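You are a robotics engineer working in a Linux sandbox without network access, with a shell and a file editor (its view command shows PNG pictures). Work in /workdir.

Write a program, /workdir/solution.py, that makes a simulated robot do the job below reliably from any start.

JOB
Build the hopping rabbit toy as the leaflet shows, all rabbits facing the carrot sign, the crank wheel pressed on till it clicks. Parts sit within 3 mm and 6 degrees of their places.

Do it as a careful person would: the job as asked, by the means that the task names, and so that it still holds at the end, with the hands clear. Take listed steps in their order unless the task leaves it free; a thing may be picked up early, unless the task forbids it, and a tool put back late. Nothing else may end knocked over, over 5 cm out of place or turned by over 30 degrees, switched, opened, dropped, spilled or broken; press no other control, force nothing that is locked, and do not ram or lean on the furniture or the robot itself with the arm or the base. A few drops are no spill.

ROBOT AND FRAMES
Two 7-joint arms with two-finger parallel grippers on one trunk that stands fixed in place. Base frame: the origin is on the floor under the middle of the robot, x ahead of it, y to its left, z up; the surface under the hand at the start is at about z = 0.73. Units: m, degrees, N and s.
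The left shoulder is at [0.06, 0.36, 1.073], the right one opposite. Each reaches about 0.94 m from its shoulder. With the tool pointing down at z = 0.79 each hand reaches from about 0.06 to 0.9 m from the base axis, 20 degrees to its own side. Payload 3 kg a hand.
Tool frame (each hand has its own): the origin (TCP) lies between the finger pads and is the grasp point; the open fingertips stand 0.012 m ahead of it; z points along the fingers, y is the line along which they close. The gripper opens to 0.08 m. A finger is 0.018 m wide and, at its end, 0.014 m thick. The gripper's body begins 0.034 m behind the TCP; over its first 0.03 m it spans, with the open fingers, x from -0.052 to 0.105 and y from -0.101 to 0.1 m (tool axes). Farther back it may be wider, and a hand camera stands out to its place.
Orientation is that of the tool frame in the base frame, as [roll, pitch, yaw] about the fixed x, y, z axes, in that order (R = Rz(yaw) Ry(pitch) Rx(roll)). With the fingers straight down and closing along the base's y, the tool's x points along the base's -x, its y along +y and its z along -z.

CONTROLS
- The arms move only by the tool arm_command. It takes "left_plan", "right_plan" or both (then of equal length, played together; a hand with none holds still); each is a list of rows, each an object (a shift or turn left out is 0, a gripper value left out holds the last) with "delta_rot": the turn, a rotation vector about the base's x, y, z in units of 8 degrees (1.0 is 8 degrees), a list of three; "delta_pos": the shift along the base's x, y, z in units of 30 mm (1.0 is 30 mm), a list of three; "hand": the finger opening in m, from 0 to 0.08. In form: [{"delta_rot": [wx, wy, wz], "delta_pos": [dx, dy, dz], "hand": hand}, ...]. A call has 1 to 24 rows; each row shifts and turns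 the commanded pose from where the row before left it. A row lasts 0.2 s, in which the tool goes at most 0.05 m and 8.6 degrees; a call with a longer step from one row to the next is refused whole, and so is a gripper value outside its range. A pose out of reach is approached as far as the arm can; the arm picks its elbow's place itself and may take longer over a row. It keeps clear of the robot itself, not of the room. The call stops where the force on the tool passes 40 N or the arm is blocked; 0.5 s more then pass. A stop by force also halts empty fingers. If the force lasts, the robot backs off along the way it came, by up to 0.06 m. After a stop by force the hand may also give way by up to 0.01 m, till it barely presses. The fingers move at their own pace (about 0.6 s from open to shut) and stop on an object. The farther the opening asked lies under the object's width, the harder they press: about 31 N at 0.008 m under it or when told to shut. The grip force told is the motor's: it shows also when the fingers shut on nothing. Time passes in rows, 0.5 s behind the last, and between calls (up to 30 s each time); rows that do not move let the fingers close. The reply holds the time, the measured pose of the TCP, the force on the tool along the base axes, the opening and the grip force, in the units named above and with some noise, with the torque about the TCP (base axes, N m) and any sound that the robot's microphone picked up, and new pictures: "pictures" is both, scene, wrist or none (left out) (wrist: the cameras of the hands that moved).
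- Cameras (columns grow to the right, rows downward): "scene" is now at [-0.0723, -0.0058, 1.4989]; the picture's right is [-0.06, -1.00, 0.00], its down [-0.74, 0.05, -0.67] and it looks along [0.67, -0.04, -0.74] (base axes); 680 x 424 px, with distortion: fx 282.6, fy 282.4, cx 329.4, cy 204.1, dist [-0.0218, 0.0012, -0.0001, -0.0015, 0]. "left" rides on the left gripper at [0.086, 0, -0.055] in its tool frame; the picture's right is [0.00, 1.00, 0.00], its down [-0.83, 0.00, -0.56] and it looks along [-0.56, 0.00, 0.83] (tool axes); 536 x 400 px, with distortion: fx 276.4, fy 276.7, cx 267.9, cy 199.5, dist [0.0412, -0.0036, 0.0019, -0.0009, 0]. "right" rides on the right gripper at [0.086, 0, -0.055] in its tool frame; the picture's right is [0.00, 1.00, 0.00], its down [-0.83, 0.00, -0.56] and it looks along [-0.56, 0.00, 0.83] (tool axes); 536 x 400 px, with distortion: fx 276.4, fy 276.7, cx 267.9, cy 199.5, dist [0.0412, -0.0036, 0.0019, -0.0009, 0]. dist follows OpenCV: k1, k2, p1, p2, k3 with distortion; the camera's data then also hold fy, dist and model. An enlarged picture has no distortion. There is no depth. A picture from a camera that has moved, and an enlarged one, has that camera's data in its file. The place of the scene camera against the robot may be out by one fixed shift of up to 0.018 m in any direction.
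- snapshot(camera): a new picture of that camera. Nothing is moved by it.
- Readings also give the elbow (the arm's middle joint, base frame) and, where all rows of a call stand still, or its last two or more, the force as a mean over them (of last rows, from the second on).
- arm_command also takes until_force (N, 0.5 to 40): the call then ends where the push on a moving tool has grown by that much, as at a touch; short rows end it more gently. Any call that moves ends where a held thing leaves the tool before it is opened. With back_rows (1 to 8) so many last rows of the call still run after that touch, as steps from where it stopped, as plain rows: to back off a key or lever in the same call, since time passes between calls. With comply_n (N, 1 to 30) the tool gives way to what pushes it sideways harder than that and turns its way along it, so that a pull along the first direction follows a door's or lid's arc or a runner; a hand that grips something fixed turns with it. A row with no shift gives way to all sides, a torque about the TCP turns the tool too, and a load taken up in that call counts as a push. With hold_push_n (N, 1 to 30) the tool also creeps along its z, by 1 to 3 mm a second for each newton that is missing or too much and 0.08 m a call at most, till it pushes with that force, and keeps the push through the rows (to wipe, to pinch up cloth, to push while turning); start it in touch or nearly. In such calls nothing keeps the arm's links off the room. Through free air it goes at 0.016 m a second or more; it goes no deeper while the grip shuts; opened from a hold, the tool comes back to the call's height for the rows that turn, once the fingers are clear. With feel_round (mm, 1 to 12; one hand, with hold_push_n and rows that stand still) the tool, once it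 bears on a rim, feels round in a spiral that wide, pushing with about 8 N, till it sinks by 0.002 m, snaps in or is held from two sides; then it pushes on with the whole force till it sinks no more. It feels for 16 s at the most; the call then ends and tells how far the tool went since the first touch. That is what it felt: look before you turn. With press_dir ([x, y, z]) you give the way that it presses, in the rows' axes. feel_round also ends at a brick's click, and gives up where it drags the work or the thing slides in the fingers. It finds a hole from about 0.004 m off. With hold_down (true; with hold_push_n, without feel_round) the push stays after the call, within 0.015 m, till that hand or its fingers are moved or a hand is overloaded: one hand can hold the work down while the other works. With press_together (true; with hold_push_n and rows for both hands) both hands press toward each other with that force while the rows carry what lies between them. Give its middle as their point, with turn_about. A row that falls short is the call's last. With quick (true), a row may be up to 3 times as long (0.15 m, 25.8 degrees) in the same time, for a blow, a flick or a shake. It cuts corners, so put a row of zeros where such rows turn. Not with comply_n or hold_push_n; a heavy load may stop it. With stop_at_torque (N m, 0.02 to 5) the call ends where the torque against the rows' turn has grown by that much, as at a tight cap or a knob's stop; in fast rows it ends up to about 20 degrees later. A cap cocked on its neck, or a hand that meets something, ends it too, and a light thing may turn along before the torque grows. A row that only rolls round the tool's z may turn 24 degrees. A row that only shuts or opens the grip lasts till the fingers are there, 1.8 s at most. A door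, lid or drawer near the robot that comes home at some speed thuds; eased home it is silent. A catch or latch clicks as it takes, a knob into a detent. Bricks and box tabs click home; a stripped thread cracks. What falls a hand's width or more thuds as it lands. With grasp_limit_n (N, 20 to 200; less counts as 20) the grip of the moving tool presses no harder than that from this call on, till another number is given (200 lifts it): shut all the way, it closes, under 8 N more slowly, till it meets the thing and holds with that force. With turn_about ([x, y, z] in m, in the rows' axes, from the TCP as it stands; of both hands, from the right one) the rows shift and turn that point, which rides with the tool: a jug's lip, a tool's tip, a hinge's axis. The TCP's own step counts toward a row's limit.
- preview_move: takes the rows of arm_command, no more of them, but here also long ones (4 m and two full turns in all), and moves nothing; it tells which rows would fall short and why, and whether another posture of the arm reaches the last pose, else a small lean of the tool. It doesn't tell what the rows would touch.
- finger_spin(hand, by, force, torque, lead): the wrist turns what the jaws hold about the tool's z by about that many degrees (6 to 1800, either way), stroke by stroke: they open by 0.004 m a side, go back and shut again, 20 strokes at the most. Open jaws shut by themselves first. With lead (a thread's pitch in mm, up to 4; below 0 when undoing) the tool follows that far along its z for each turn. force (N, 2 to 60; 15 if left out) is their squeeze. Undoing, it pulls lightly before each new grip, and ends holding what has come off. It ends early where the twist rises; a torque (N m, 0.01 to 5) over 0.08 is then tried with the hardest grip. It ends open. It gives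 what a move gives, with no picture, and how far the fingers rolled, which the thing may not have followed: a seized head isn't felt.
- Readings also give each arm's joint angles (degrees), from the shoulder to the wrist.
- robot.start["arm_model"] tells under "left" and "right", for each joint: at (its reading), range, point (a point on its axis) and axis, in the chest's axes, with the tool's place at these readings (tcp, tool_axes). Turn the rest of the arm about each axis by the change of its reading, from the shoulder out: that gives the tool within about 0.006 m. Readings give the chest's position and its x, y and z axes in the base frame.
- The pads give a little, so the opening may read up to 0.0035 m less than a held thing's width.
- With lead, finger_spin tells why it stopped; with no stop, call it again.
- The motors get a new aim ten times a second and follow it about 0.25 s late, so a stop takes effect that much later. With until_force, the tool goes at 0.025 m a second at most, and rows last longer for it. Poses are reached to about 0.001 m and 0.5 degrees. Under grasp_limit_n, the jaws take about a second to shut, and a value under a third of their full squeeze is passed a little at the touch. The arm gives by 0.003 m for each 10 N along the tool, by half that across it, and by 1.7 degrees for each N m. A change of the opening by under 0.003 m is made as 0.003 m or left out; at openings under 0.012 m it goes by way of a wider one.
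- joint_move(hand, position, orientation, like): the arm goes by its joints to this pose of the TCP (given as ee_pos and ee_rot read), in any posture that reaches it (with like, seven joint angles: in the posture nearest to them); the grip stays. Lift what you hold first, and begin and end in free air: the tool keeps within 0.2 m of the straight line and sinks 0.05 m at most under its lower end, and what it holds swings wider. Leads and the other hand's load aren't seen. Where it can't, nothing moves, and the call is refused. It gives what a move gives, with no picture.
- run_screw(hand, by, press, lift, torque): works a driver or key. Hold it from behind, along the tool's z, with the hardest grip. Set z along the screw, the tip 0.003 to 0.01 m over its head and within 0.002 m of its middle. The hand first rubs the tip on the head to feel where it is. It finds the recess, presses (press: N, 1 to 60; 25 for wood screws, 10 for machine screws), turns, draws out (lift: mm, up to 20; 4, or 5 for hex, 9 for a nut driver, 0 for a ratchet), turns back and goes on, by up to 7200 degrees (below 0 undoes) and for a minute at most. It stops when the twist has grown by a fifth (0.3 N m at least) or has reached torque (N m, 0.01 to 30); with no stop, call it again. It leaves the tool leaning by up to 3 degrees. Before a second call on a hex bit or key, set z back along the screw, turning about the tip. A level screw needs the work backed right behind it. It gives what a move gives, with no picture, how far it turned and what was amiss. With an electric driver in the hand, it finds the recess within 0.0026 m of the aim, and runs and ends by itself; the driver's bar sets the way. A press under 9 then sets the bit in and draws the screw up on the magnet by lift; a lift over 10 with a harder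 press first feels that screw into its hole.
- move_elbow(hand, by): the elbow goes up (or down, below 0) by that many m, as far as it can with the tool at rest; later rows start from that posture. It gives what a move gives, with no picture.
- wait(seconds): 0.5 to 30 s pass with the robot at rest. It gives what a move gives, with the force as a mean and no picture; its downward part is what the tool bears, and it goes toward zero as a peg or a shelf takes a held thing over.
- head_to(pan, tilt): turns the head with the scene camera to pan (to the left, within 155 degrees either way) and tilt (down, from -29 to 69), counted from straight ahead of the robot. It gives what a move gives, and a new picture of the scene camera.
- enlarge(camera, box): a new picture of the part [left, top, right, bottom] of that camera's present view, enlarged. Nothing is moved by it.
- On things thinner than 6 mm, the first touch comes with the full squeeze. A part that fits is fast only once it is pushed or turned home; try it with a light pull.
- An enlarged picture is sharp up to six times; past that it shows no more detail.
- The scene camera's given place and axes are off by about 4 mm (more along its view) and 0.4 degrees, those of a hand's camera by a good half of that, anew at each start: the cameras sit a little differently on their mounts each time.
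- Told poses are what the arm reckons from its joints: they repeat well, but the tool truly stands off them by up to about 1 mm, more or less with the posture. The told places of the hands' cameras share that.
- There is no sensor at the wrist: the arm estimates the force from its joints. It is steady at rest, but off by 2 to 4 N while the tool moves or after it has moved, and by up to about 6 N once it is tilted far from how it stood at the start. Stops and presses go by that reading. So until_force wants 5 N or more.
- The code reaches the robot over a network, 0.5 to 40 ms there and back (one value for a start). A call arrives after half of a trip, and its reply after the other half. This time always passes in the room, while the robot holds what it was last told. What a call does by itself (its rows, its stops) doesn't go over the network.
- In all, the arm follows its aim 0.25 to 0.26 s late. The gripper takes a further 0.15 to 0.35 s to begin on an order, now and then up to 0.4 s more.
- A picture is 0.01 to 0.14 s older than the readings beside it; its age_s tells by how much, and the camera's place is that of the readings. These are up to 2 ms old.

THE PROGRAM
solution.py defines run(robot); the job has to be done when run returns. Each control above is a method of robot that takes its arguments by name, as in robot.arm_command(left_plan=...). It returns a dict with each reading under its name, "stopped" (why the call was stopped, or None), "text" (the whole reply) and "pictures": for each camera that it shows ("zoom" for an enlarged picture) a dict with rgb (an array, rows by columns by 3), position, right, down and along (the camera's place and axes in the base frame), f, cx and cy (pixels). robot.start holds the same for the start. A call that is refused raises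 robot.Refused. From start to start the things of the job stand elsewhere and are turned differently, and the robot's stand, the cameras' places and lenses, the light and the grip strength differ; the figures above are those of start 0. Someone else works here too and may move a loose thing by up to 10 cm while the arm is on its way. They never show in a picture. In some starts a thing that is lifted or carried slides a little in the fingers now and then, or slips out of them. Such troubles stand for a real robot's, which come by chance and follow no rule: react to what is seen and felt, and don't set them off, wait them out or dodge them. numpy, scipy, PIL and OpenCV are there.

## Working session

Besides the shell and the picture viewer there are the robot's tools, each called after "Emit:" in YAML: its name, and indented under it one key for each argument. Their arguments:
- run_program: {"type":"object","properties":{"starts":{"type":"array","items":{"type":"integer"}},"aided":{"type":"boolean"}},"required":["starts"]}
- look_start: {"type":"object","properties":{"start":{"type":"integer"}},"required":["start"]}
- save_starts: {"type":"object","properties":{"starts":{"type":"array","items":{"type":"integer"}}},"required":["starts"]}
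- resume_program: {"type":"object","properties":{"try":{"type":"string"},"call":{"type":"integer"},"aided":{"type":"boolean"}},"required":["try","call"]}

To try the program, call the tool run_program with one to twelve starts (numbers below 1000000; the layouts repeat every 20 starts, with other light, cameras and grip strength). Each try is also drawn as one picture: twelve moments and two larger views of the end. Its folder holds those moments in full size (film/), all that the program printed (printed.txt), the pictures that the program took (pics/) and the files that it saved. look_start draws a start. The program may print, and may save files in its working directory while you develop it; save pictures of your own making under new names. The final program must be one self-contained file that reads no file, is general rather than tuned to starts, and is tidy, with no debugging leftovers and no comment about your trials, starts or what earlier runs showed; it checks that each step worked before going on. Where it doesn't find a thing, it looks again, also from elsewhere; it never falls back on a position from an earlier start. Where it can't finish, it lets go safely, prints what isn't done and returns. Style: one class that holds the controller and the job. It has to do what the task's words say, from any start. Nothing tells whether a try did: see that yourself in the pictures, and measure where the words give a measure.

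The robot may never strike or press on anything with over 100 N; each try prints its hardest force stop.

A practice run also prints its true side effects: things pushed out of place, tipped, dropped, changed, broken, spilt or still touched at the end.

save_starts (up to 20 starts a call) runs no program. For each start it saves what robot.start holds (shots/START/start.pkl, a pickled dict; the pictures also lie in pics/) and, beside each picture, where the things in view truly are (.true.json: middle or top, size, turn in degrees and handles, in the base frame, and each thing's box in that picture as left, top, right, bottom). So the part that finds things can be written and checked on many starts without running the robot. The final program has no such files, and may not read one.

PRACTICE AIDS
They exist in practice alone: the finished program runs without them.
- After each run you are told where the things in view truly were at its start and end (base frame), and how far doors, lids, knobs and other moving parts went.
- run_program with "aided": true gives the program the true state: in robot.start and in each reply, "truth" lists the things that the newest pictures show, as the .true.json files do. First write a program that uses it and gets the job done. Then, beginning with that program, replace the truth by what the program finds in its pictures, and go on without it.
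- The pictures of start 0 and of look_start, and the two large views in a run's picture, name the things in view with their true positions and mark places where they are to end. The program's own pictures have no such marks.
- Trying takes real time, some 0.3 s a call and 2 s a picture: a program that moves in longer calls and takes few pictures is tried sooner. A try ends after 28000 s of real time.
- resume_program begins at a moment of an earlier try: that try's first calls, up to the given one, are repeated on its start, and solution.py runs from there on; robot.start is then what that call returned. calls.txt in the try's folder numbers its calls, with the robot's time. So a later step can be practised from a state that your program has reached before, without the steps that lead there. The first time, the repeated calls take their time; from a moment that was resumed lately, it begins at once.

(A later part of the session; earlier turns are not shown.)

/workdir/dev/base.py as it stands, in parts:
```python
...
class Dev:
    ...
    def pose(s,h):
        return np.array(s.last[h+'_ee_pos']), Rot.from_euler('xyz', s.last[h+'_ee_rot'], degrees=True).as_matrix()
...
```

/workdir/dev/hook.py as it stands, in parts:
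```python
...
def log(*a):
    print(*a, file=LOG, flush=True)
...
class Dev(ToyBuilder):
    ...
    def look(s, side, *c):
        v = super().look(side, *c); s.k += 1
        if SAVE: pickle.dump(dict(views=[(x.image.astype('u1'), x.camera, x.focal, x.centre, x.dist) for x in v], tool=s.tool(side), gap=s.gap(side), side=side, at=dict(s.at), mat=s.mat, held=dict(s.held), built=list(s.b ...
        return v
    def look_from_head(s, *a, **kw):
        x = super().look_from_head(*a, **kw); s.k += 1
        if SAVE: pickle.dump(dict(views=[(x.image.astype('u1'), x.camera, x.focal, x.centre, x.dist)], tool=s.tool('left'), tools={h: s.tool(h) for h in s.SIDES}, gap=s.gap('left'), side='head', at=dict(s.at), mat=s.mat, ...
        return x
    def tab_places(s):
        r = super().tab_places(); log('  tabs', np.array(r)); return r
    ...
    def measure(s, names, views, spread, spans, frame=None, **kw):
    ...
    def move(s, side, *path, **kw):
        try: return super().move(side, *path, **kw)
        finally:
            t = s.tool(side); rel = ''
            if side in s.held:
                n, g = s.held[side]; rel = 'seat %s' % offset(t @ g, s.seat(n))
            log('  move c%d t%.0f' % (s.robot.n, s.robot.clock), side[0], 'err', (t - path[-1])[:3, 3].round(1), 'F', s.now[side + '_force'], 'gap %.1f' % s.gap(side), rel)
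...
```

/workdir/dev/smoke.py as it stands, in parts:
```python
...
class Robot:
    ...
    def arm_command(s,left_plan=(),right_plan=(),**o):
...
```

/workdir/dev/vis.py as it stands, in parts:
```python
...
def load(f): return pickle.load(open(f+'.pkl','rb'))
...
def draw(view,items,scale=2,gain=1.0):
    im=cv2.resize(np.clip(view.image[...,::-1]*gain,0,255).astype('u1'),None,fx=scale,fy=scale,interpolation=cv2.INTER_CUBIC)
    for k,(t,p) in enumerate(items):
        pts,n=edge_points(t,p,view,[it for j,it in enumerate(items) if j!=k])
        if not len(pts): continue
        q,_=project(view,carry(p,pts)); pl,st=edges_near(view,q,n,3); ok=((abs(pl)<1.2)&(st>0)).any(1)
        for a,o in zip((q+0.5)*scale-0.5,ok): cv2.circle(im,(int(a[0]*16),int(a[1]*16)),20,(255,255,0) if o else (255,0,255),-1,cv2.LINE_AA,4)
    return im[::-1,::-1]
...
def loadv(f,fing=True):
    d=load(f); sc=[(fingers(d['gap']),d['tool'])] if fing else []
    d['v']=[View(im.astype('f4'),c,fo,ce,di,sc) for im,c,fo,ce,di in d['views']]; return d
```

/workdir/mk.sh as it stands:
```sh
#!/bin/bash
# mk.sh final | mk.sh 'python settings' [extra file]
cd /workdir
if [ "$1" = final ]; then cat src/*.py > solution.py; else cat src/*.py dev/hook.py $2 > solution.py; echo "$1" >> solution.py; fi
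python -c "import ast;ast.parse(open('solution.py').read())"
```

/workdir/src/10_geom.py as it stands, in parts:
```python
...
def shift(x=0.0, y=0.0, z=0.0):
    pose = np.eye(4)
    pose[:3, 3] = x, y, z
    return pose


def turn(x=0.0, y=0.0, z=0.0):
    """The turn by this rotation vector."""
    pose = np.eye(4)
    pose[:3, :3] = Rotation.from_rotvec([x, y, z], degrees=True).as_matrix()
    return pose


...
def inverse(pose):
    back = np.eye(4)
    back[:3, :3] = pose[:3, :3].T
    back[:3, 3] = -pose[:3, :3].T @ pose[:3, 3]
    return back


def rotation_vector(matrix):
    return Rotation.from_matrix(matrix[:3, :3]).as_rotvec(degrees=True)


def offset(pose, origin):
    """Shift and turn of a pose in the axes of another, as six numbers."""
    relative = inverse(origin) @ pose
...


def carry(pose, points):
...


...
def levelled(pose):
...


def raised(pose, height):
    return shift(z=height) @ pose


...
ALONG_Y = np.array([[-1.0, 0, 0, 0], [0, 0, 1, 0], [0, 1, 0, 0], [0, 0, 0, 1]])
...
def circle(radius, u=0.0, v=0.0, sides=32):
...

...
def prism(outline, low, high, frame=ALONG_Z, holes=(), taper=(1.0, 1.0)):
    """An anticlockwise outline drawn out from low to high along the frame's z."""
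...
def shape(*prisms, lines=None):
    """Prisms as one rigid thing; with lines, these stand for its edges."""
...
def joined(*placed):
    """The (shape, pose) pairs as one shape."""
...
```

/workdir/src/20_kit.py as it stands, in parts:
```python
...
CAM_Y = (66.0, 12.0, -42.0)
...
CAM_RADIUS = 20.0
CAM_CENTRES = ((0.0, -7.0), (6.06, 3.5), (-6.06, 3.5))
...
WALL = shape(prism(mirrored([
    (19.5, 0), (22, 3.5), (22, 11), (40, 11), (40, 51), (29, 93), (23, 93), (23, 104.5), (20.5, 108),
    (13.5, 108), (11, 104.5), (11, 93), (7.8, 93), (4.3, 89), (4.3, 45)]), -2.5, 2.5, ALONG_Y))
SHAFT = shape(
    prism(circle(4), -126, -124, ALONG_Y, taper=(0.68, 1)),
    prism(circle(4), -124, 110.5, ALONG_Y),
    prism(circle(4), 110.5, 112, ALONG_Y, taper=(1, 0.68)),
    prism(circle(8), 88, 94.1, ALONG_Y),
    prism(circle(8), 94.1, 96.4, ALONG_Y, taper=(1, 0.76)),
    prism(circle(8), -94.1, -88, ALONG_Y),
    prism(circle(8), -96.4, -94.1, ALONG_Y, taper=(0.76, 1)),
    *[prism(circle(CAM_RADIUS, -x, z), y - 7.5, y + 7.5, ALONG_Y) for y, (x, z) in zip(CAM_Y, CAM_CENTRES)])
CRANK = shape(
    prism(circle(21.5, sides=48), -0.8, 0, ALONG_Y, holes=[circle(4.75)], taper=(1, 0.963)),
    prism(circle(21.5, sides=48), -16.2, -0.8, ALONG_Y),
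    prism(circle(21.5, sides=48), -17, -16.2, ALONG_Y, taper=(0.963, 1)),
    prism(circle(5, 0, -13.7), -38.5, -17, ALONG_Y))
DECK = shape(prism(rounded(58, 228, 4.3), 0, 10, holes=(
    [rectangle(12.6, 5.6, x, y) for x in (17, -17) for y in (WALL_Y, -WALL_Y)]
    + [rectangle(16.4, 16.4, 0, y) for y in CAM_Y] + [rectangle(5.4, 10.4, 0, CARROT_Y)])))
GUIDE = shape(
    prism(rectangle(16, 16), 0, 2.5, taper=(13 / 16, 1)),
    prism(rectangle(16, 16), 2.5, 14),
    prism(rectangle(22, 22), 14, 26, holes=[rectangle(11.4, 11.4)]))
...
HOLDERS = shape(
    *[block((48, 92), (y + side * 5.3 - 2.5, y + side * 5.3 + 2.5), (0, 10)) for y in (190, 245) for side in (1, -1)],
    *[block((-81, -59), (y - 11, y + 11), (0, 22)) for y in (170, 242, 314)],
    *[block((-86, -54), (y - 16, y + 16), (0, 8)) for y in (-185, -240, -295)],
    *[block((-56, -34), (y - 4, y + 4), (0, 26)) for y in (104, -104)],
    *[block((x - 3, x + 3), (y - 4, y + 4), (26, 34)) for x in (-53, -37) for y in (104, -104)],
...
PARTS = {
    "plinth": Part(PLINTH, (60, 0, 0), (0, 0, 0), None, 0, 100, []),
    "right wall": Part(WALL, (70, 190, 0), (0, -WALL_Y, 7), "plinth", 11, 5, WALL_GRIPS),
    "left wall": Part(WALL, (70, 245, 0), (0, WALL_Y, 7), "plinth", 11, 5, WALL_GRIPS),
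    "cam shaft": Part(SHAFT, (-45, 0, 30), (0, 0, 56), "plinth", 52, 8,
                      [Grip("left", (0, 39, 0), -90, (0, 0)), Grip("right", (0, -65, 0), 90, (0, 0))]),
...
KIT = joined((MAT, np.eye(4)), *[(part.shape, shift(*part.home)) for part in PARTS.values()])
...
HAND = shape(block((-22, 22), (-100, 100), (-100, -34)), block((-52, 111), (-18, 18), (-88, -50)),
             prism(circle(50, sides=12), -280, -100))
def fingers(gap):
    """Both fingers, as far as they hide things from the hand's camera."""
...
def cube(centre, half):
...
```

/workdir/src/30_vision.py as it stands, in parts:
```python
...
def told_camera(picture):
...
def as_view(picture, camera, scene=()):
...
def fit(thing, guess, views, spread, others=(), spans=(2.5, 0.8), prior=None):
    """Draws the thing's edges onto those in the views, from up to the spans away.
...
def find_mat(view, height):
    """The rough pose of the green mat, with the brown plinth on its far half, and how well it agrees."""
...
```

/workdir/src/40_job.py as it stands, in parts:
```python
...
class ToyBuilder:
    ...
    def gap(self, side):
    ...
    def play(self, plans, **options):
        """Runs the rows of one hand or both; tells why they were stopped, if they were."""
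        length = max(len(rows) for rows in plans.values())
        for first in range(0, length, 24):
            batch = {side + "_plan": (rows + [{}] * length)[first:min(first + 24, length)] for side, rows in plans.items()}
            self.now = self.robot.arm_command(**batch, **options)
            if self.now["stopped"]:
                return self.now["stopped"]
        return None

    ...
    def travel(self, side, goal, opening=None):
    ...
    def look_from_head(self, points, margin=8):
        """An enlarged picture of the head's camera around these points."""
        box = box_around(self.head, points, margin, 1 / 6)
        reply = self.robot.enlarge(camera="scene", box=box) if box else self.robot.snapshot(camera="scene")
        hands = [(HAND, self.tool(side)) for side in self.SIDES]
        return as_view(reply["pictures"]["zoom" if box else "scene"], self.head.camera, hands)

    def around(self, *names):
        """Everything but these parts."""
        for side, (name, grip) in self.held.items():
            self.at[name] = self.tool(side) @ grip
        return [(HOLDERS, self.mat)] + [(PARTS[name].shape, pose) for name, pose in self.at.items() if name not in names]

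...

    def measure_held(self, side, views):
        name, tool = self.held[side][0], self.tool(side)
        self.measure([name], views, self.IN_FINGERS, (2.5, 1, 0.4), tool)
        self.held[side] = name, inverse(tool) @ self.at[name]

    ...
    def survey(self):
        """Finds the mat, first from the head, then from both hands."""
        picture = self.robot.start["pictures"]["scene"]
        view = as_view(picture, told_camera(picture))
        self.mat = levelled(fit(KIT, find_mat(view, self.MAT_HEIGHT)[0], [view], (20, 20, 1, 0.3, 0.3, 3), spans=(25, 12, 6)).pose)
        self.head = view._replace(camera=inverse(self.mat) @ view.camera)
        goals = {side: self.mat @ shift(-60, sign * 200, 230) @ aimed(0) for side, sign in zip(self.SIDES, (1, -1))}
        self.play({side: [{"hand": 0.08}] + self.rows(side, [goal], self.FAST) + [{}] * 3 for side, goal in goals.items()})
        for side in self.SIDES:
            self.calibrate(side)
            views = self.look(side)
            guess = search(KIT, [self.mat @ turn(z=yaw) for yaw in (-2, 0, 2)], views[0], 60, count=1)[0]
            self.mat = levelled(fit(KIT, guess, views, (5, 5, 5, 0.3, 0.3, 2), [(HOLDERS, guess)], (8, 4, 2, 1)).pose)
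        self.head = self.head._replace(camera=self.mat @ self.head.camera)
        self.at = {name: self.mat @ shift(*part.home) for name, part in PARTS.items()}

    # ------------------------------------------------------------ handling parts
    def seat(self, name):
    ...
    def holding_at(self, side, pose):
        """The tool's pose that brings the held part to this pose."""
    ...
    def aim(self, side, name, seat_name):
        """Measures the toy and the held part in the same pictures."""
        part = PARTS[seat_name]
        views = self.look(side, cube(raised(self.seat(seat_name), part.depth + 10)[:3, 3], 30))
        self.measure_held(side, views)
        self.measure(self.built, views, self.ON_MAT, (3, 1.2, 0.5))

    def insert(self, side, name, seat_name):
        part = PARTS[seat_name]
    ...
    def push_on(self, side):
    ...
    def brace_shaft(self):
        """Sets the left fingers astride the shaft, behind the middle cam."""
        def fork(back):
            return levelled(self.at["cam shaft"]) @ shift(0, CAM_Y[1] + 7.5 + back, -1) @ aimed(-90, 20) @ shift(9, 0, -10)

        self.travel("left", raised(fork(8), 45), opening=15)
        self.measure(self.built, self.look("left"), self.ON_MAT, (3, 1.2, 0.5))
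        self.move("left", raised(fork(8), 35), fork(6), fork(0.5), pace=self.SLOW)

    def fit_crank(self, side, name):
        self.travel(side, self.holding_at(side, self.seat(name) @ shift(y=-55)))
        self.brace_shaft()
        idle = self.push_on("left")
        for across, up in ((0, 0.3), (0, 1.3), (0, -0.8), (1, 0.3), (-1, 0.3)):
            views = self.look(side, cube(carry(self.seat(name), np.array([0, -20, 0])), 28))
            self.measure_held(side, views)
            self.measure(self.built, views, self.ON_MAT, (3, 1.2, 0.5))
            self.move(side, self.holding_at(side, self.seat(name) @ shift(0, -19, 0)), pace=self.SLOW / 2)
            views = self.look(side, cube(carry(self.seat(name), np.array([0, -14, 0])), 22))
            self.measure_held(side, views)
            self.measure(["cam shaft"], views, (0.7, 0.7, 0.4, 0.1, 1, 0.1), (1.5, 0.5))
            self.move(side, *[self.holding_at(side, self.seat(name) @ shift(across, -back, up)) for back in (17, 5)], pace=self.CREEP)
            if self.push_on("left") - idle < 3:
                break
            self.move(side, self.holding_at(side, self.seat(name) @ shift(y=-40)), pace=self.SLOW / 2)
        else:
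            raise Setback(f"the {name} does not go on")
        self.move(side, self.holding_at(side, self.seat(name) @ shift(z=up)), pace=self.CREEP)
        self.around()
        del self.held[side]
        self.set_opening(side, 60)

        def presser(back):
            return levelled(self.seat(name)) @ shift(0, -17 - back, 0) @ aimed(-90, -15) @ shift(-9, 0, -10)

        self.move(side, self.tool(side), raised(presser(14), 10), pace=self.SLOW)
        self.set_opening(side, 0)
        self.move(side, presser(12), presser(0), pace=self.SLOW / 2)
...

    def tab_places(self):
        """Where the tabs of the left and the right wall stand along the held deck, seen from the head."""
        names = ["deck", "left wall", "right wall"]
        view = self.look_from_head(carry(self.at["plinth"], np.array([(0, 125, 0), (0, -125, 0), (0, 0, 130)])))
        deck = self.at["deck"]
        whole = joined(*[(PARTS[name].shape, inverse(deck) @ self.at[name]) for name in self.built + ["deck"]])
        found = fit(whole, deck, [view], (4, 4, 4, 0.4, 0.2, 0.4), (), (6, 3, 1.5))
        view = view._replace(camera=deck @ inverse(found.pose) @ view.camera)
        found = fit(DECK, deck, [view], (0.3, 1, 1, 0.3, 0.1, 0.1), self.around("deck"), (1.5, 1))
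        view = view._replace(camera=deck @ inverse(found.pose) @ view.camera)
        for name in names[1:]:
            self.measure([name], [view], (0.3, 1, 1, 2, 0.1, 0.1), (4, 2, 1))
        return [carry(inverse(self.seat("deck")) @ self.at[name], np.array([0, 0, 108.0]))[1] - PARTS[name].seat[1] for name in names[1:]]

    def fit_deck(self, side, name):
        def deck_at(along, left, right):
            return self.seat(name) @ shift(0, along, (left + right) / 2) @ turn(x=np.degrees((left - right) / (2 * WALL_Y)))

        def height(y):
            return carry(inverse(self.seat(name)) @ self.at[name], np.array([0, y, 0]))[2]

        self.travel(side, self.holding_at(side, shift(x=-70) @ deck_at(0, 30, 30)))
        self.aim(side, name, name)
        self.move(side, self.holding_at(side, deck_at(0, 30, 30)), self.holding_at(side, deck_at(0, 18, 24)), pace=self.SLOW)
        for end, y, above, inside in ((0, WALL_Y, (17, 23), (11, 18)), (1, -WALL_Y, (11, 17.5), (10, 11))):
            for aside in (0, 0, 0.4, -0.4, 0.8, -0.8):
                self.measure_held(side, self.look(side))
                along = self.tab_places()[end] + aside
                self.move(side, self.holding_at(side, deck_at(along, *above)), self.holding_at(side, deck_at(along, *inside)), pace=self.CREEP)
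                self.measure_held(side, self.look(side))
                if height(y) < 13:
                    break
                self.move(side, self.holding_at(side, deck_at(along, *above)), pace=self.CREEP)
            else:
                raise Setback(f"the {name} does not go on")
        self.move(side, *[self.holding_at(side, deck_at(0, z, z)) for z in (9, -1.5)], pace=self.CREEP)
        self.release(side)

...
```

View /workdir/pics/t.png

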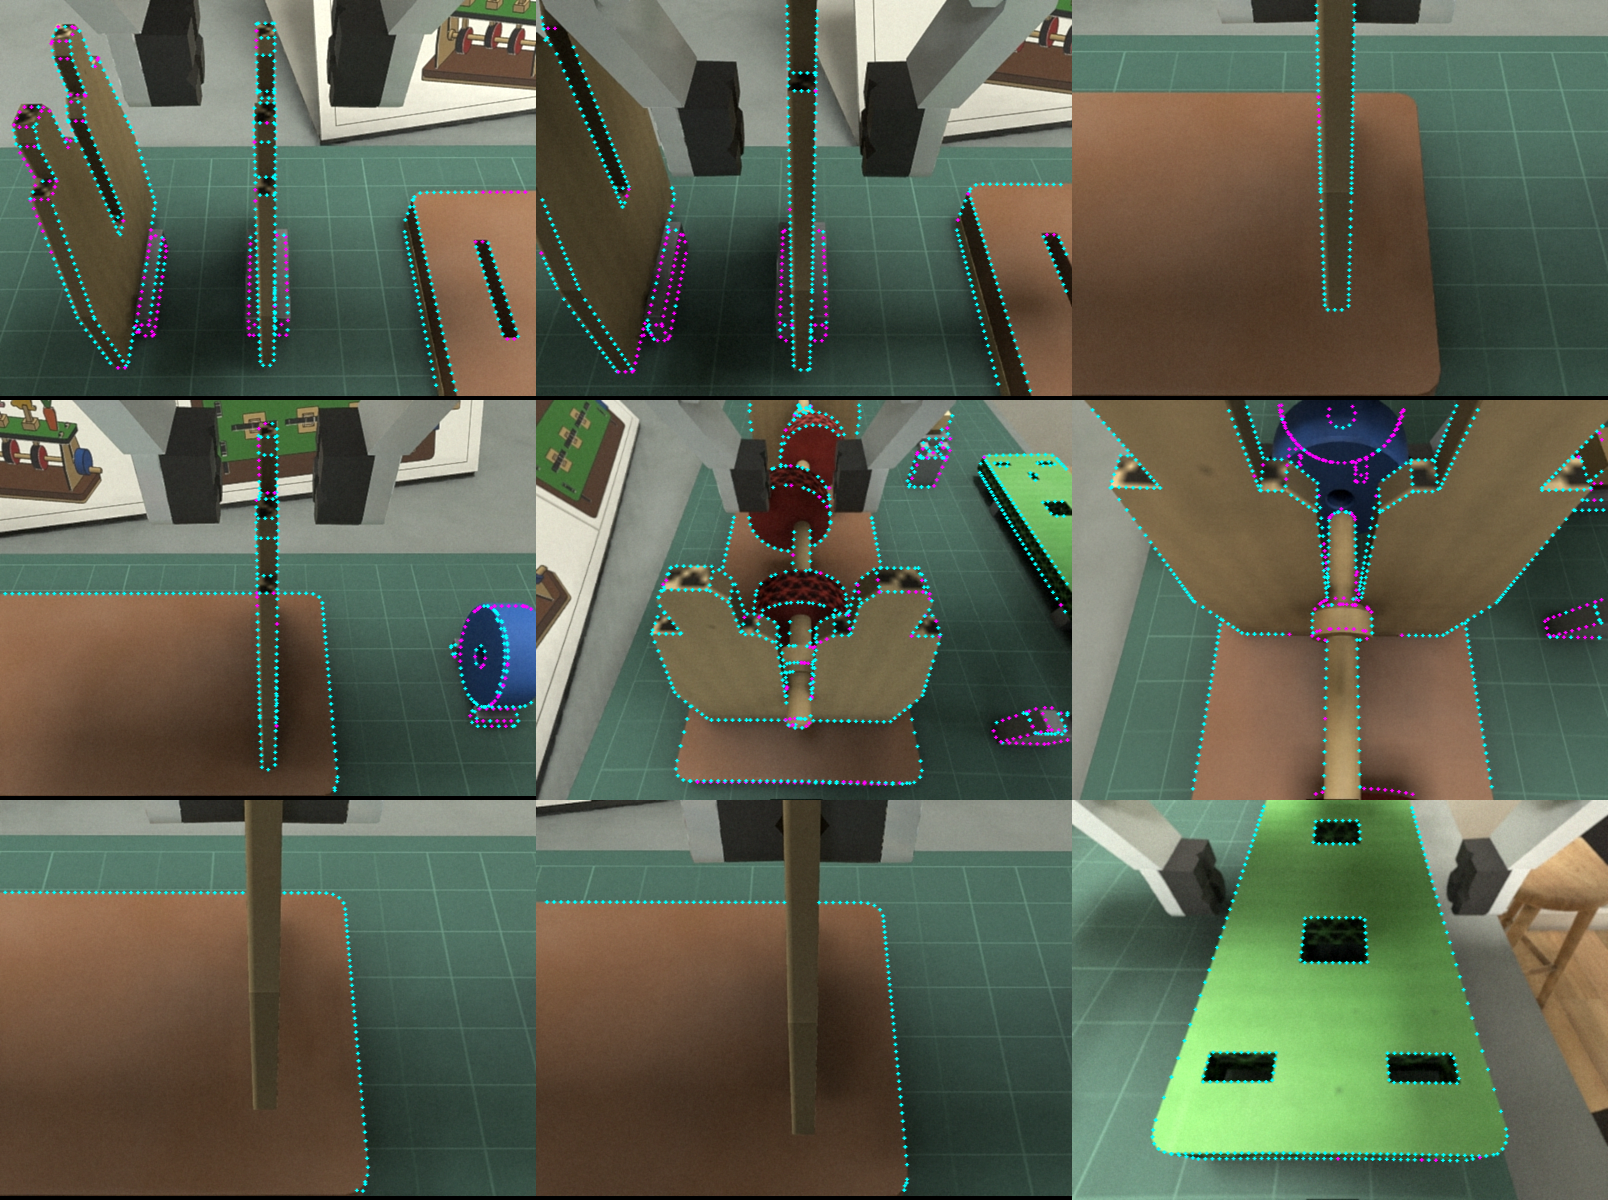

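```bash
cd /workdir && python - <<'E'
s=open('src/20_kit.py').read()
a=s.index("SHAFT = shape("); b=s.index("DECK = shape")
s=s[:a]+'''SHAFT = shape(
    prism(circle(4), -126.4, -124, ALONG_Y, taper=(0.62, 1)),
    prism(circle(4), -124, 111, ALONG_Y),
    prism(circle(4), 111, 112, ALONG_Y, taper=(1, 0.74)),
    prism(circle(8), 88, 94.1, ALONG_Y),
    prism(circle(8), 94.1, 96.4, ALONG_Y, taper=(1, 0.74)),
    prism(circle(8), -94.1, -88, ALONG_Y),
    prism(circle(8), -96.4, -94.1, ALONG_Y, taper=(0.74, 1)),
    *[prism(circle(CAM_RADIUS, -x, z), y - 7.2, y + 7.2, ALONG_Y) for y, (x, z) in zip(CAM_Y, CAM_CENTRES)])
CRANK = shape(
    prism(circle(22, sides=48), -0.8, 0, ALONG_Y, holes=[circle(4.8)], taper=(1, 0.962)),
    prism(circle(22, sides=48), -16.3, -0.8, ALONG_Y),
    prism(circle(22, sides=48), -17.1, -16.3, ALONG_Y, taper=(0.962, 1)),
    prism(circle(5, 0, -14), -39, -17.1, ALONG_Y))
'''+s[b:]
s=s.replace("(4.3, 89), (4.3, 45)","(4.35, 89), (4.35, 45)")
open('src/20_kit.py','w').write(s)
E
cat > dev/t5.py <<'E'
exec(open('dev/vis.py').read())
d=loadv('runs/021_start3/v032',False); at=d['at']; v=d['v'][0]._replace(scene=[(HAND,t) for t in d['tools'].values()]+[(fingers(58),d['tools']['left'])])
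deck=at['deck']
def others(*n): return [(PARTS[k].shape,p) for k,p in at.items() if k not in n]
f=fit(DECK,deck,[v],(4,4,4,.4,.2,.4),others('deck'),(6,3,1.5,1)); print(offset(f.pose,deck),f[1:])
v=v._replace(camera=deck@inverse(f.pose)@v.camera)
names=d['built']; fr=at['plinth']; th=joined(*[(PARTS[n].shape,inverse(fr)@at[n]) for n in names])
f=fit(th,fr,[v],(3,3,.3,.1,.1,1),others(*names),(4,2,1)); print(offset(f.pose,fr),f[1:])
for n in names: at[n]=f.pose@inverse(fr)@at[n]
for n in ('left wall','right wall'):
  for t0 in (0,1,-1,2):
    f=fit(WALL,at[n]@turn(x=t0),[v],(.2,.4,.2,2,.1,.1),others(n),(3,1.5,1),prior=at[n]); print(n,offset(f.pose,at[n]),f[1:],carry(inverse(deck)@f.pose,np.array([0,0,108.])))
  at[n]=f.pose
cv2.imwrite('pics/t.png',draw(v,[(PARTS[n].shape,at[n]) for n in names+['deck']],2.3,1.4)[::-1,::-1])
E
python dev/t5.py; grep -c 'seat' runs/021_start*/log.txt; for r in 021_start0 021_start3; do dev/lg $r | sed -n '1,/== crank/p' | grep 'seat' | cut -d']' -f3- ; done | awk '{print}' | grep -v ' [0-9][0-9]\+\.[0-9]* [^ ]* [^ ]* [^ ]*$' | head -40
```

```text
[ 0.78 -1.64  1.36  0.4  -0.07 -0.54] (np.float64(0.6742424242424242), 264)
[-2.98  0.19 -0.05 -0.02 -0.02 -0.11] (np.float64(0.5218617771509168), 709)
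left wall [-0.   -0.13 -0.   -1.02  0.    0.  ] (np.float64(0.84), 75) [ -2.22 101.97  -3.12]
left wall [-0.   -0.13 -0.   -1.01  0.    0.  ] (np.float64(0.8533333333333334), 75) [ -2.22 101.96  -3.12]
left wall [-0.   -0.13 -0.   -1.01 -0.    0.  ] (np.float64(0.8533333333333334), 75) [ -2.22 101.96  -3.12]
left wall [-0.   -0.13 -0.   -1.01  0.    0.  ] (np.float64(0.8533333333333334), 75) [ -2.22 101.96  -3.12]
right wall [ 0.   -0.1   0.01 -0.43  0.    0.01] (np.float64(0.5632183908045977), 87) [ -2.74 -98.85  -8.72]
right wall [ 0.   -0.07  0.01 -0.37  0.    0.01] (np.float64(0.5402298850574713), 87) [ -2.74 -98.94  -8.72]
right wall [ 0.   -0.09  0.01 -0.41  0.    0.01] (np.float64(0.5517241379310345), 87) [ -2.74 -98.89  -8.72]
right wall [ 0.   -0.07  0.01 -0.37  0.    0.01] (np.float64(0.5517241379310345), 87) [ -2.74 -98.94  -8.72]
runs/021_start0/log.txt:28
runs/021_start3/log.txt:33
 gap 4.9 seat [-0.48 0.4 7.71 -0.11 -0.08 -0.]
 gap 4.9 seat [-0.08 0.1 3.61 -0.11 -0.08 -0.]
 gap 4.9 seat [-0.13 0.2 0.18 -0.11 0.02 -0.]

 gap 4.9 seat [-0.53 -0.29 6.56 0.21 0.09 -0.06]
 gap 4.9 seat [0.31 -0.28 2.53 0.21 0.19 -0.06]
 gap 4.9 seat [0.15 0.43 0.1 0.21 0.29 -0.06]

 gap 6.6 seat [-104.13 1.01 3.73 -0.06 0.37 0.17]
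 gap 6.6 seat [-0.13 -0.01 3.22 -0.26 0.05 -0.15]
 gap 6.6 seat [-0.03 -0.09 -0.22 -0.06 -0.05 -0.15]

 gap 4.8 seat [0.43 -0.05 7.26 -0.08 -0.17 -0.1]
 gap 4.8 seat [0.21 -0.07 2.16 -0.08 -0.17 -0.1]
 gap 4.8 seat [0.45 -0.18 -0.37 -0.08 -0.07 -0.1]

 gap 4.8 seat [0.18 0.16 7.14 0.12 0.16 0.21]
 gap 4.8 seat [0.24 0.35 2.94 0.12 0.16 0.21]
 gap 4.8 seat [0.4 -0.05 -0.1 0.12 -0.04 0.21]

 gap 6.6 seat [-104.34 0.39 2.77 -0.15 0.72 0.05]
 gap 6.6 seat [0.26 -0.19 3.29 -0.21 0.09 -0.38]
 gap 6.6 seat [0.58 0.13 -0.18 -0.11 0.09 0.12]
```

View /workdir/pics/t.png

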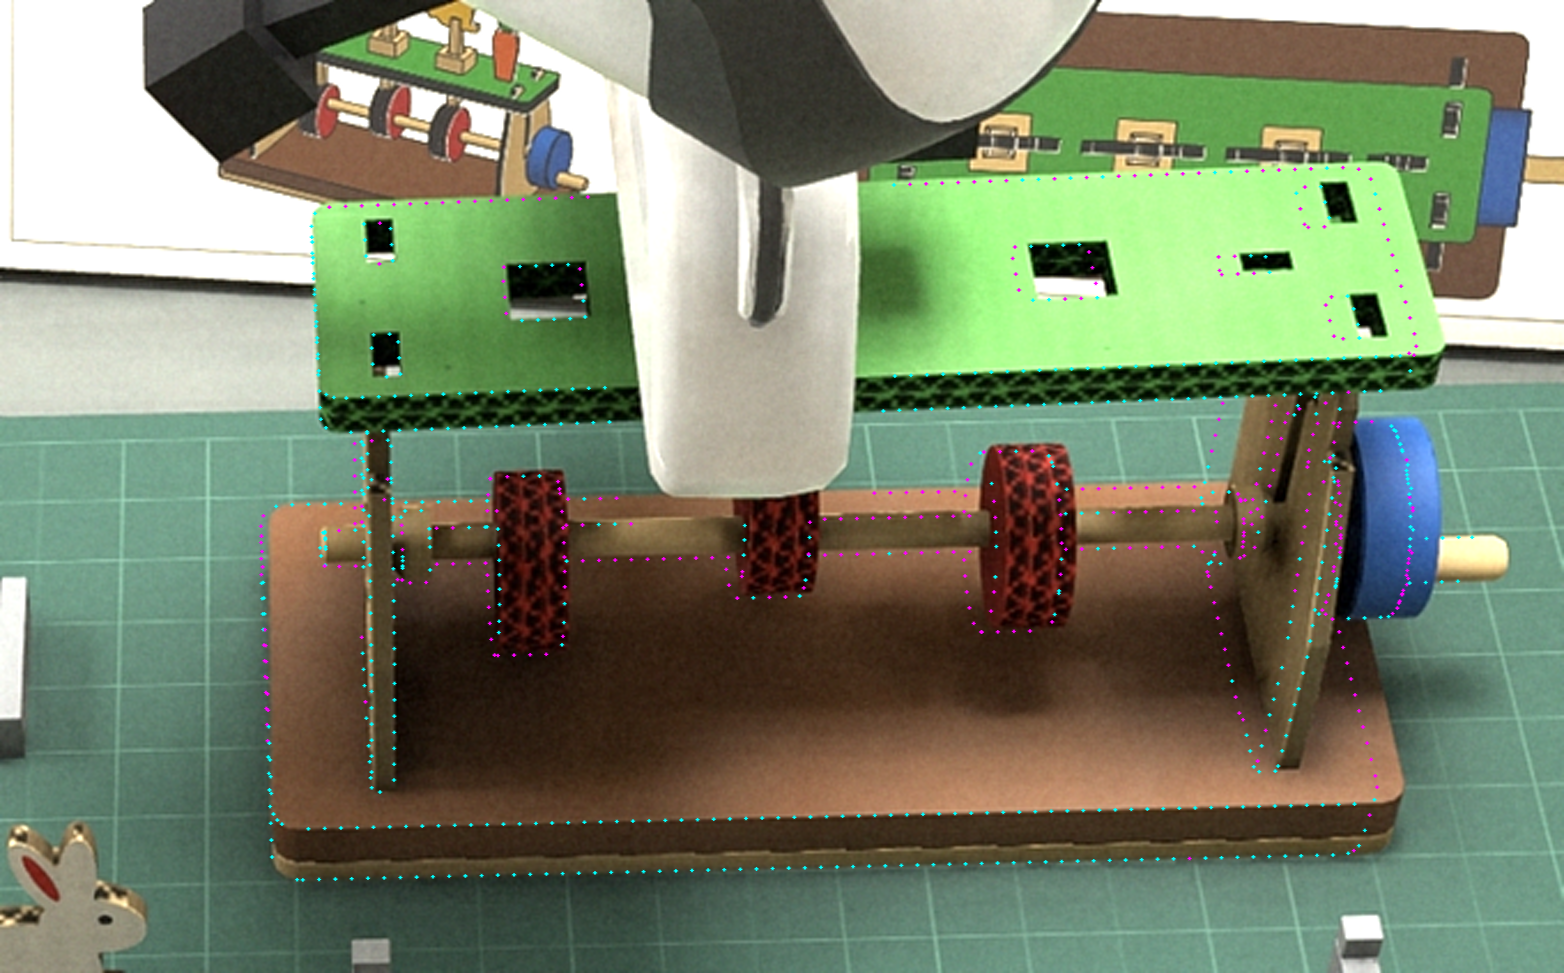

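```bash
cd /workdir && cat > dev/t6.py <<'E'
exec(open('dev/vis.py').read())
for n in range(20):
    s=pickle.load(open('shots/%d/start.pkl'%n,'rb')); P=s['pictures']['scene']; v=as_view(P,told_camera(P))
    import json
    T=json.load(open('shots/%d/pics/000_scene.true.json'%n))['things']; B=[t for t in T if t['name']=='cam toy board'][0]['centre']; M=shift(B[0]*1000,B[1]*1000,750)
    t=time.time(); m=find_mat(v,750)[0]
    f=fit(KIT,m,[v],(20,20,1,.3,.3,3),spans=(25,12,6)); m=levelled(f.pose)
    v=v._replace(camera=M@inverse(m)@v.camera)
    def tool(h):
        p=shift(*np.multiply(s[h+'_ee_pos'],1000)); p[:3,:3]=Rotation.from_euler('xyz',s[h+'_ee_rot'],degrees=True).as_matrix(); return p
    v=v._replace(scene=[(HAND,tool(h)) for h in ('left','right')])
    out=[]
    for sp in ((15,15,15,.5,.5,.5),(25,25,25,.4,.4,1)):
        g=fit(KIT,M,[v],sp,[(HOLDERS,M)],spans=(16,10,6,6)); C=M@inverse(g.pose)@v.camera
        out+=[(C-told_camera(P))[:3,3].round(0),rotation_vector(C@inverse(told_camera(P))).round(1),round(g.match,2)]
    print(n,round(f.match,2),*out)
E
python dev/t6.py
```

```text
0 0.68 [-13. -16. -14.] [0.4 0.2 0.8] 0.84 [-11.  -4. -18.] [-0.   0.1  0.2] 0.87
1 0.84 [-7. -8. -2.] [ 0.  -0.2 -0.6] 0.88 [-7. -7. -1.] [ 0.  -0.1 -0.7] 0.86
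2 0.74 [  7.  10. -18.] [ 0.1 -0.5 -0.2] 0.89 [  8.  10. -17.] [ 0.1 -0.4 -0.2] 0.9
3 0.7 [  4.  15. -17.] [ 0.1 -0.2 -0.2] 0.88 [  4.  13. -17.] [ 0.2 -0.1 -0.1] 0.89
4 0.78 [ -7.   6. -17.] [ 0.1 -0.1 -0.4] 0.89 [ -6.   5. -17.] [ 0.1 -0.1 -0.3] 0.9
5 0.65 [ -1.  -7. -21.] [-0.2  0.1 -0.4] 0.87 [ -1. -10. -21.] [-0.1  0.1 -0.2] 0.87
6 0.74 [  3.  15. -17.] [-0.3  0.  -0.4] 0.88 [  4.   9. -18.] [-0.   0.  -0.1] 0.91
7 0.77 [  4.   2. -10.] [0.  0.1 0.2] 0.85 [  4.   1. -10.] [0.  0.  0.3] 0.85
8 0.68 [ 14.   7. -23.] [-0.3 -0.1 -0.3] 0.86 [ 14.  -1. -23.] [-0.1 -0.1  0.1] 0.9
9 0.71 [  7.   3. -17.] [-0.2 -0.1 -0.2] 0.9 [  7.   0. -18.] [-0.1 -0.1 -0.1] 0.9
10 0.81 [ 11.  -1. -12.] [-0.  -0.4 -0.3] 0.83 [ 12.   0. -11.] [-0.1 -0.3 -0.4] 0.85
11 0.8 [  1.   1. -14.] [ 0.2 -0.3 -0.1] 0.88 [  2.   0. -13.] [ 0.2 -0.2 -0.1] 0.9
12 0.81 [ -1.   6. -11.] [-0.  -0.2  0.1] 0.87 [ -0.   7. -11.] [-0.1 -0.2 -0. ] 0.86
13 0.71 [  8.   8. -18.] [-0.2  0.1 -0.7] 0.89 [  8.   2. -18.] [ 0.   0.1 -0.4] 0.87
14 0.77 [-10.  -4. -14.] [-0.1 -0.1 -0.4] 0.86 [-10.  -6. -14.] [-0.1 -0.1 -0.4] 0.88
15 0.76 [  7.   1. -11.] [ 0.1 -0.3  0.2] 0.86 [  7.   1. -11.] [ 0.1 -0.3  0.2] 0.86
16 0.77 [  1.  -4. -16.] [-0.  -0.1  0.2] 0.92 [  1.  -4. -16.] [-0.  -0.1  0.2] 0.92
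17 0.83 [ 5.  3. -9.] [-0.1 -0.  -0.2] 0.9 [  5.   3. -10.] [-0.1 -0.  -0.2] 0.9
18 0.81 [ -2. -10. -11.] [-0.2 -0.2  0.1] 0.89 [ -2. -10. -11.] [-0.1 -0.2  0.2] 0.88
19 0.74 [ -3.  -3. -16.] [-0.1 -0.1 -0.2] 0.88 [ -3.  -4. -15.] [-0.1 -0.1 -0.2] 0.89
```

```bash
cd /workdir && cat > dev/t7.py <<'E'
exec(open('dev/vis.py').read())
def ref(run,k,name,spread=(2,3,3,.3,3,.3),held=False):
    d=loadv('runs/%s/v%03d'%(run,k)); p=d['at'][name]
    if held: p=d['tool']@d['held'][d['side']][1]
    f=fit(PARTS[name].shape,p,d['v'],spread,[(PARTS[n].shape,q) for n,q in d['at'].items() if n!=name],(4,2,.8,.4)); return f.pose[:3,3],round(f.match,2)
for run,k,h in (('018_start0',31,(24,25)),('021_start3',27,(23,24,25,26)),('016_start0',28,(24,25)),('021_start0',None,(23,24)),('017_start0',None,(24,25))):
    print(run,'home',*ref(run,20,'crank wheel'),*ref(run,21,'crank wheel'),'seat',*(ref(run,k,'crank wheel') if k else ()))
    for j in h: print('    held',*ref(run,j,'crank wheel',held=True),'shaft',*ref(run,j,'cam shaft',(2,3,3,.02,1,.1)),'wall',*ref(run,j,'right wall',(2,2,3,1,.1,.3)))
E
python dev/t7.py
```

```text
018_start0 home [ 684.52 -238.68  771.38] 0.91 [ 684.65 -238.87  771.32] 0.95 seat [ 674.09 -158.14  805.87] 0.95
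    held [ 674.48 -216.82  803.62] 0.97 shaft [674.74 -48.04 805.62] 0.79 wall [ 674.85 -148.69  757.02] 0.91
    held [ 673.49 -179.8   804.08] 0.81 shaft [674.76 -47.88 806.48] 0.88 wall [ 674.6  -148.53  756.78] 0.94
021_start3 home [ 585.13 -289.18  771.57] 0.91 [ 584.81 -289.19  771.26] 0.96 seat [ 575.37 -210.68  805.43] 0.88
    held [ 576.19 -267.78  804.58] 0.95 shaft [574.96 -99.63 804.42] 0.85 wall [ 575.23 -199.65  756.71] 0.96
    held [ 576.14 -231.83  804.43] 0.86 shaft [575.15 -99.77 805.5 ] 0.92 wall [ 575.31 -199.6   756.89] 0.96
    held [ 575.54 -250.38  803.23] 0.96 shaft [574.92 -99.49 805.17] 0.9 wall [ 575.54 -199.13  756.68] 0.87
    held [ 575.51 -232.46  803.1 ] 0.87 shaft [574.9  -99.09 807.58] 0.93 wall [ 575.58 -199.    756.74] 0.96
016_start0 home [ 684.53 -238.67  771.36] 0.91 [ 684.67 -238.75  771.3 ] 0.95 seat [ 672.45 -149.89  805.01] 0.99
    held [ 674.3  -215.74  803.87] 0.95 shaft [674.09 -47.93 804.37] 0.78 wall [ 674.17 -148.57  757.12] 0.88
    held [ 673.51 -180.42  803.75] 0.81 shaft [673.98 -48.15 805.54] 0.9 wall [ 674.5  -148.55  757.13] 0.94
021_start0 home [ 684.39 -238.6   771.26] 0.89 [ 684.5  -238.58  771.12] 0.95 seat
    held [ 675.55 -217.4   804.24] 0.96 shaft [674.71 -48.75 804.81] 0.8 wall [ 674.68 -148.48  756.8 ] 0.93
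    held [ 675.85 -182.06  804.21] 0.83 shaft [674.93 -48.91 805.42] 0.92 wall [ 674.46 -148.52  756.72] 0.95
017_start0 home [ 684.53 -238.67  771.36] 0.91 [ 684.67 -238.78  771.24] 0.95 seat
    held [ 673.7  -216.56  803.64] 0.96 shaft [675.18 -47.99 804.38] 0.81 wall [ 675.12 -148.64  756.83] 0.92
    held [ 675.69 -180.72  804.62] 0.85 shaft [675.25 -48.23 805.67] 0.92 wall [ 674.4  -148.77  756.74] 0.95
```

```bash
cd /workdir && python - <<'E'
s=open('src/40_job.py').read()
# head registration
s=s.replace('''        self.head = self.head._replace(camera=self.mat @ self.head.camera)
''','''        self.head = self.head._replace(camera=self.mat @ self.head.camera)
        self.register_head(KIT, self.mat, self.head, (25, 25, 25, 0.4, 0.4, 1), [(HOLDERS, self.mat)], (16, 10, 6, 6))
''')
s=s.replace('''        view = as_view(picture, told_camera(picture))
''','''        view = as_view(picture, told_camera(picture), self.hands())
''')
s=s.replace('''        hands = [(HAND, self.tool(side)) for side in self.SIDES]
        return as_view(reply["pictures"]["zoom" if box else "scene"], self.head.camera, hands)
''','''        return as_view(reply["pictures"]["zoom" if box else "scene"], self.head.camera, self.hands())

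    def register_head(self, thing, pose, view, spread, others, spans):
        """Corrects the head camera's place so that it sees the thing where the hands have found it."""
        found = fit(thing, pose, [view], spread, others, spans)
        if found.match > 0.6:
            self.head = self.head._replace(camera=pose @ inverse(found.pose) @ view.camera)
        return view._replace(camera=self.head.camera)

    def hands(self):
        return [(thing, self.tool(side)) for side in self.SIDES for thing in (HAND, fingers(self.gap(side)))]
''')
s=s.replace('''    def measure_held(self, side, views):''','''    def measure_toy(self, names, views, spread=ON_MAT, spans=(3, 1.2, 0.5)):
        """Fits these parts of the toy; its other parts go along with them."""
        before = self.at[names[0]]
        self.measure(names, views, spread, spans)
        for name in set(self.built) - set(names):
            self.at[name] = self.at[names[0]] @ inverse(before) @ self.at[name]

    def measure_held(self, side, views):''')
s=s.replace('''        self.measure(self.built, views, self.ON_MAT, (3, 1.2, 0.5))

    def insert''','''        top = [other for other in self.built if PARTS[other].shape in (DECK, GUIDE)]
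        self.measure_toy(top or self.built, views)

    def insert''').replace("PARTS[other].shape in (DECK, GUIDE)","other.endswith((\"deck\", \"guide\"))")
a=s.index("        idle = self.push_on(\"left\")"); b=s.index("            self.move(side, *[self.holding_at(side, self.seat(name) @ shift(across")
s=s[:a]+'''        idle = self.push_on("left")
        for across, up in ((0, 0.2), (0, 1.3), (0, -1), (1.2, 0.2), (-1.2, 0.2)):
            self.measure_held(side, self.look(side, carry(self.at[name], CRANK.corners)))
            self.move(side, self.holding_at(side, self.seat(name) @ shift(y=-21)), pace=self.SLOW / 2)
            views = self.look(side, cube(carry(self.seat(name), np.array([0, 0, 0])), 22))
            self.measure(["right wall"], views, (2, 2, 2, 1, 0.1, 0.3), (4, 2, 0.8, 0.4))
            self.at["cam shaft"][2, 3] = self.at["right wall"][2, 3] + PARTS["cam shaft"].seat[2] - PARTS["right wall"].seat[2]
            self.measure(["cam shaft"], views, (1, 2, 0.01, 0.01, 0.3, 0.2), (3, 1.2, 0.5))
'''+s[b:]
s=s.replace('''self.move(side, self.holding_at(side, self.seat(name) @ shift(y=-40)), pace=self.SLOW / 2)''','''self.move(side, self.holding_at(side, self.seat(name) @ shift(y=-55)), pace=self.SLOW / 2)''')
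s=s.replace('''        self.measure(self.built, self.look("left"), self.ON_MAT, (3, 1.2, 0.5))
        self.move("left", raised(fork''','''        self.measure_toy(self.built, self.look("left"))
        self.move("left", raised(fork''')
a=s.index("    def tab_places(self):"); b=s.index("    def fit_deck")
s=s[:a]+'''    def tab_places(self):
        """How far the tabs of the left and the right wall stand to the left of their places, seen from the head."""
        view = self.look_from_head(carry(self.at["plinth"], np.array([(0, 130, 0), (0, -150, 0), (0, 0, 130)])))
        view = self.register_head(DECK, self.at["deck"], view, (3, 3, 3, 0.3, 0.2, 0.3), self.around("deck"), (5, 2.5, 1))
        self.measure_toy(["plinth"], [view], (3, 3, 0.1, 0.05, 0.05, 1), (5, 2.5, 1))
        places = []
        for name in ("left wall", "right wall"):
            self.at[name] = self.seat(name)
            self.measure([name], [view], (0.2, 0.3, 0.2, 2, 0.1, 0.1), (4, 2, 1))
            places.append(carry(inverse(self.seat(name)) @ self.at[name], np.array([0, 0, 108]))[1])
        return places

'''+s[b:]
s=s.replace('''        self.travel(side, self.holding_at(side, shift(x=-70) @ deck_at(0, 30, 30)))
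        self.aim(side, name, name)
        self.move(side, self.holding_at(side, deck_at(0, 30, 30)), self.holding_at(side, deck_at(0, 18, 24)), pace=self.SLOW)
''','''        self.travel(side, self.holding_at(side, deck_at(0, 24, 30)))
''')
s=s.replace("    def around(self, *names):\n        \"\"\"Everything but these parts.\"\"\"","    def around(self, *names):\n        \"\"\"Everything but these parts.\"\"\"")
s=s.replace('''        for side, (name, grip) in self.held.items():
            self.at[name] = self.tool(side) @ grip
        return [(HOLDERS''','''        return [(HOLDERS''')
s=s.replace('''            self.now = self.robot.arm_command(**batch, **options)
''','''            self.now = self.robot.arm_command(**batch, **options)
            for side, (name, grip) in self.held.items():
                self.at[name] = self.tool(side) @ grip
''')
s=s.replace("        self.around()\n","")
open('src/40_job.py','w').write(s)
s=open('dev/hook.py').read()
s=s.replace("    def tab_places(s):","""    def register_head(s, *a):
        c = s.head.camera; r = super().register_head(*a); log('  head', offset(s.head.camera, c)); return r
    def tab_places(s):""")
open('dev/hook.py','w').write(s)
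E
./mk.sh "" && python dev/smoke.py
```

```text
  File "solution.py", line 901, in build
    self.mount_part(name)
    ~~~~~~~~~~~~~~~^^^^^^
  File "solution.py", line 977, in mount_part
    pickle.dump({k: tuple(v) if k == 'head' else v for k, v in s.__dict__.items() if k not in ('robot', 'now', 'survey')}, open('state_%d.pkl' % s.robot.n, 'wb'))
    ~~~~~~~~~~~^^^^^^^^^^^^^^^^^^^^^^^^^^^^^^^^^^^^^^^^^^^^^^^^^^^^^^^^^^^^^^^^^^^^^^^^^^^^^^^^^^^^^^^^^^^^^^^^^^^^^^^^^^^^^^^^^^^^^^^^^^^^^^^^^^^^^^^^^^^^^^^^^^^
_pickle.PicklingError: Can't pickle <class 'sol.Shape'>: import of module 'sol' failed

ENDED PicklingError("Can't pickle <class 'sol.Shape'>: import of module 'sol' failed")
built 1 calls 9 clock 2.1
```

Emit:
run_program:
  starts: [0,3]
  aided: true

```text
start 0: the program ran to its end; ended at 4 s after 9 calls; force stops 0; side effects: none; picture: runs/022_start0/film.png
truly, at the start (base frame, m): end wall middle [0.685, 0.14, 0.804], turned -90.0 degrees; end wall middle [0.685, 0.195, 0.804], turned -90.0 degrees; cam shaft middle [0.57, -0.057, 0.779], turned -146.0 degrees; grass deck middle [0.493, -0.05, 0.765], turned -90.0 degrees; guide block middle [0.545, -0.235, 0.763], turned -90.0 degrees; white hopping rabbit middle [0.545, 0.12, 0.807], turned -90.0 degrees; guide block middle [0.545, -0.29, 0.763], turned -90.0 degrees; pink hopping rabbit middle [0.545, 0.192, 0.807], turned -90.0 degrees; guide block middle [0.545, -0.345, 0.763], turned -90.0 degrees; yellow hopping rabbit middle [0.545, 0.264, 0.807], turned -90.0 degrees; carrot sign middle [0.685, -0.34, 0.787], turned -90.0 degrees; crank wheel middle [0.685, -0.259, 0.772], turned 163.0 degrees; toy plinth middle [0.675, -0.05, 0.759], turned -90.0 degrees; cam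 toy board middle [0.615, -0.05, 0.757], turned -90.0 degrees; cam toy leaflet middle [0.932, -0.078, 0.863], turned -78.0 degrees
truly, at the end (base frame, m): end wall middle [0.685, 0.14, 0.804], turned -90.0 degrees; end wall middle [0.685, 0.195, 0.804], turned -90.0 degrees; cam shaft middle [0.57, -0.057, 0.779], turned -146.0 degrees; grass deck middle [0.493, -0.05, 0.765], turned -90.0 degrees; guide block middle [0.545, -0.235, 0.763], turned -90.0 degrees; white hopping rabbit middle [0.545, 0.12, 0.807], turned -90.0 degrees; guide block middle [0.545, -0.29, 0.763], turned -90.0 degrees; pink hopping rabbit middle [0.545, 0.192, 0.807], turned -90.0 degrees; guide block middle [0.545, -0.345, 0.763], turned -90.0 degrees; yellow hopping rabbit middle [0.545, 0.264, 0.807], turned -90.0 degrees; carrot sign middle [0.685, -0.34, 0.787], turned -90.0 degrees; crank wheel middle [0.685, -0.259, 0.772], turned 163.0 degrees; toy plinth middle [0.675, -0.05, 0.759], turned -90.0 degrees; cam toy board middle [0.615, -0.05, 0.757], turned -90.0 degrees; cam toy leaflet middle [0.932, -0.078, 0.863], turned -78.0 degrees
ENDED PicklingError("Can't pickle <class '<run_path>.Shape'>: import of module '<run_path>' failed")
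built 1 calls 9 clock 2.5

start 3: the program ran to its end; ended at 3 s after 9 calls; force stops 0; side effects: none; picture: runs/022_start3/film.png
truly, at the start (base frame, m): end wall middle [0.585, 0.09, 0.804], turned -90.0 degrees; end wall middle [0.585, 0.145, 0.804], turned -90.0 degrees; cam shaft middle [0.47, -0.107, 0.779], turned -146.0 degrees; grass deck middle [0.393, -0.1, 0.765], turned -90.0 degrees; guide block middle [0.445, -0.285, 0.763], turned -90.0 degrees; white hopping rabbit middle [0.445, 0.07, 0.807], turned -90.0 degrees; guide block middle [0.445, -0.34, 0.763], turned -90.0 degrees; pink hopping rabbit middle [0.445, 0.142, 0.807], turned -90.0 degrees; guide block middle [0.445, -0.395, 0.763], turned -90.0 degrees; yellow hopping rabbit middle [0.445, 0.214, 0.807], turned -90.0 degrees; carrot sign middle [0.585, -0.39, 0.787], turned -90.0 degrees; crank wheel middle [0.585, -0.309, 0.772], turned 163.0 degrees; toy plinth middle [0.575, -0.1, 0.759], turned -90.0 degrees; cam toy board middle [0.515, -0.1, 0.757], turned -90.0 degrees; cam toy leaflet middle [0.817, -0.119, 0.863], turned -96.0 degrees
truly, at the end (base frame, m): end wall middle [0.585, 0.09, 0.804], turned -90.0 degrees; end wall middle [0.585, 0.145, 0.804], turned -90.0 degrees; cam shaft middle [0.47, -0.107, 0.779], turned -146.0 degrees; grass deck middle [0.393, -0.1, 0.765], turned -90.0 degrees; guide block middle [0.445, -0.285, 0.763], turned -90.0 degrees; white hopping rabbit middle [0.445, 0.07, 0.807], turned -90.0 degrees; guide block middle [0.445, -0.34, 0.763], turned -90.0 degrees; pink hopping rabbit middle [0.445, 0.142, 0.807], turned -90.0 degrees; guide block middle [0.445, -0.395, 0.763], turned -90.0 degrees; yellow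 hopping rabbit middle [0.445, 0.214, 0.807], turned -90.0 degrees; carrot sign middle [0.585, -0.39, 0.787], turned -90.0 degrees; crank wheel middle [0.585, -0.309, 0.772], turned 163.0 degrees; cam toy board middle [0.515, -0.1, 0.757], turned -90.0 degrees; toy plinth middle [0.575, -0.1, 0.759], turned -90.0 degrees; cam toy leaflet middle [0.817, -0.119, 0.863], turned -96.0 degrees
ENDED PicklingError("Can't pickle <class '<run_path>.Shape'>: import of module '<run_path>' failed")
built 1 calls 9 clock 2.5
```

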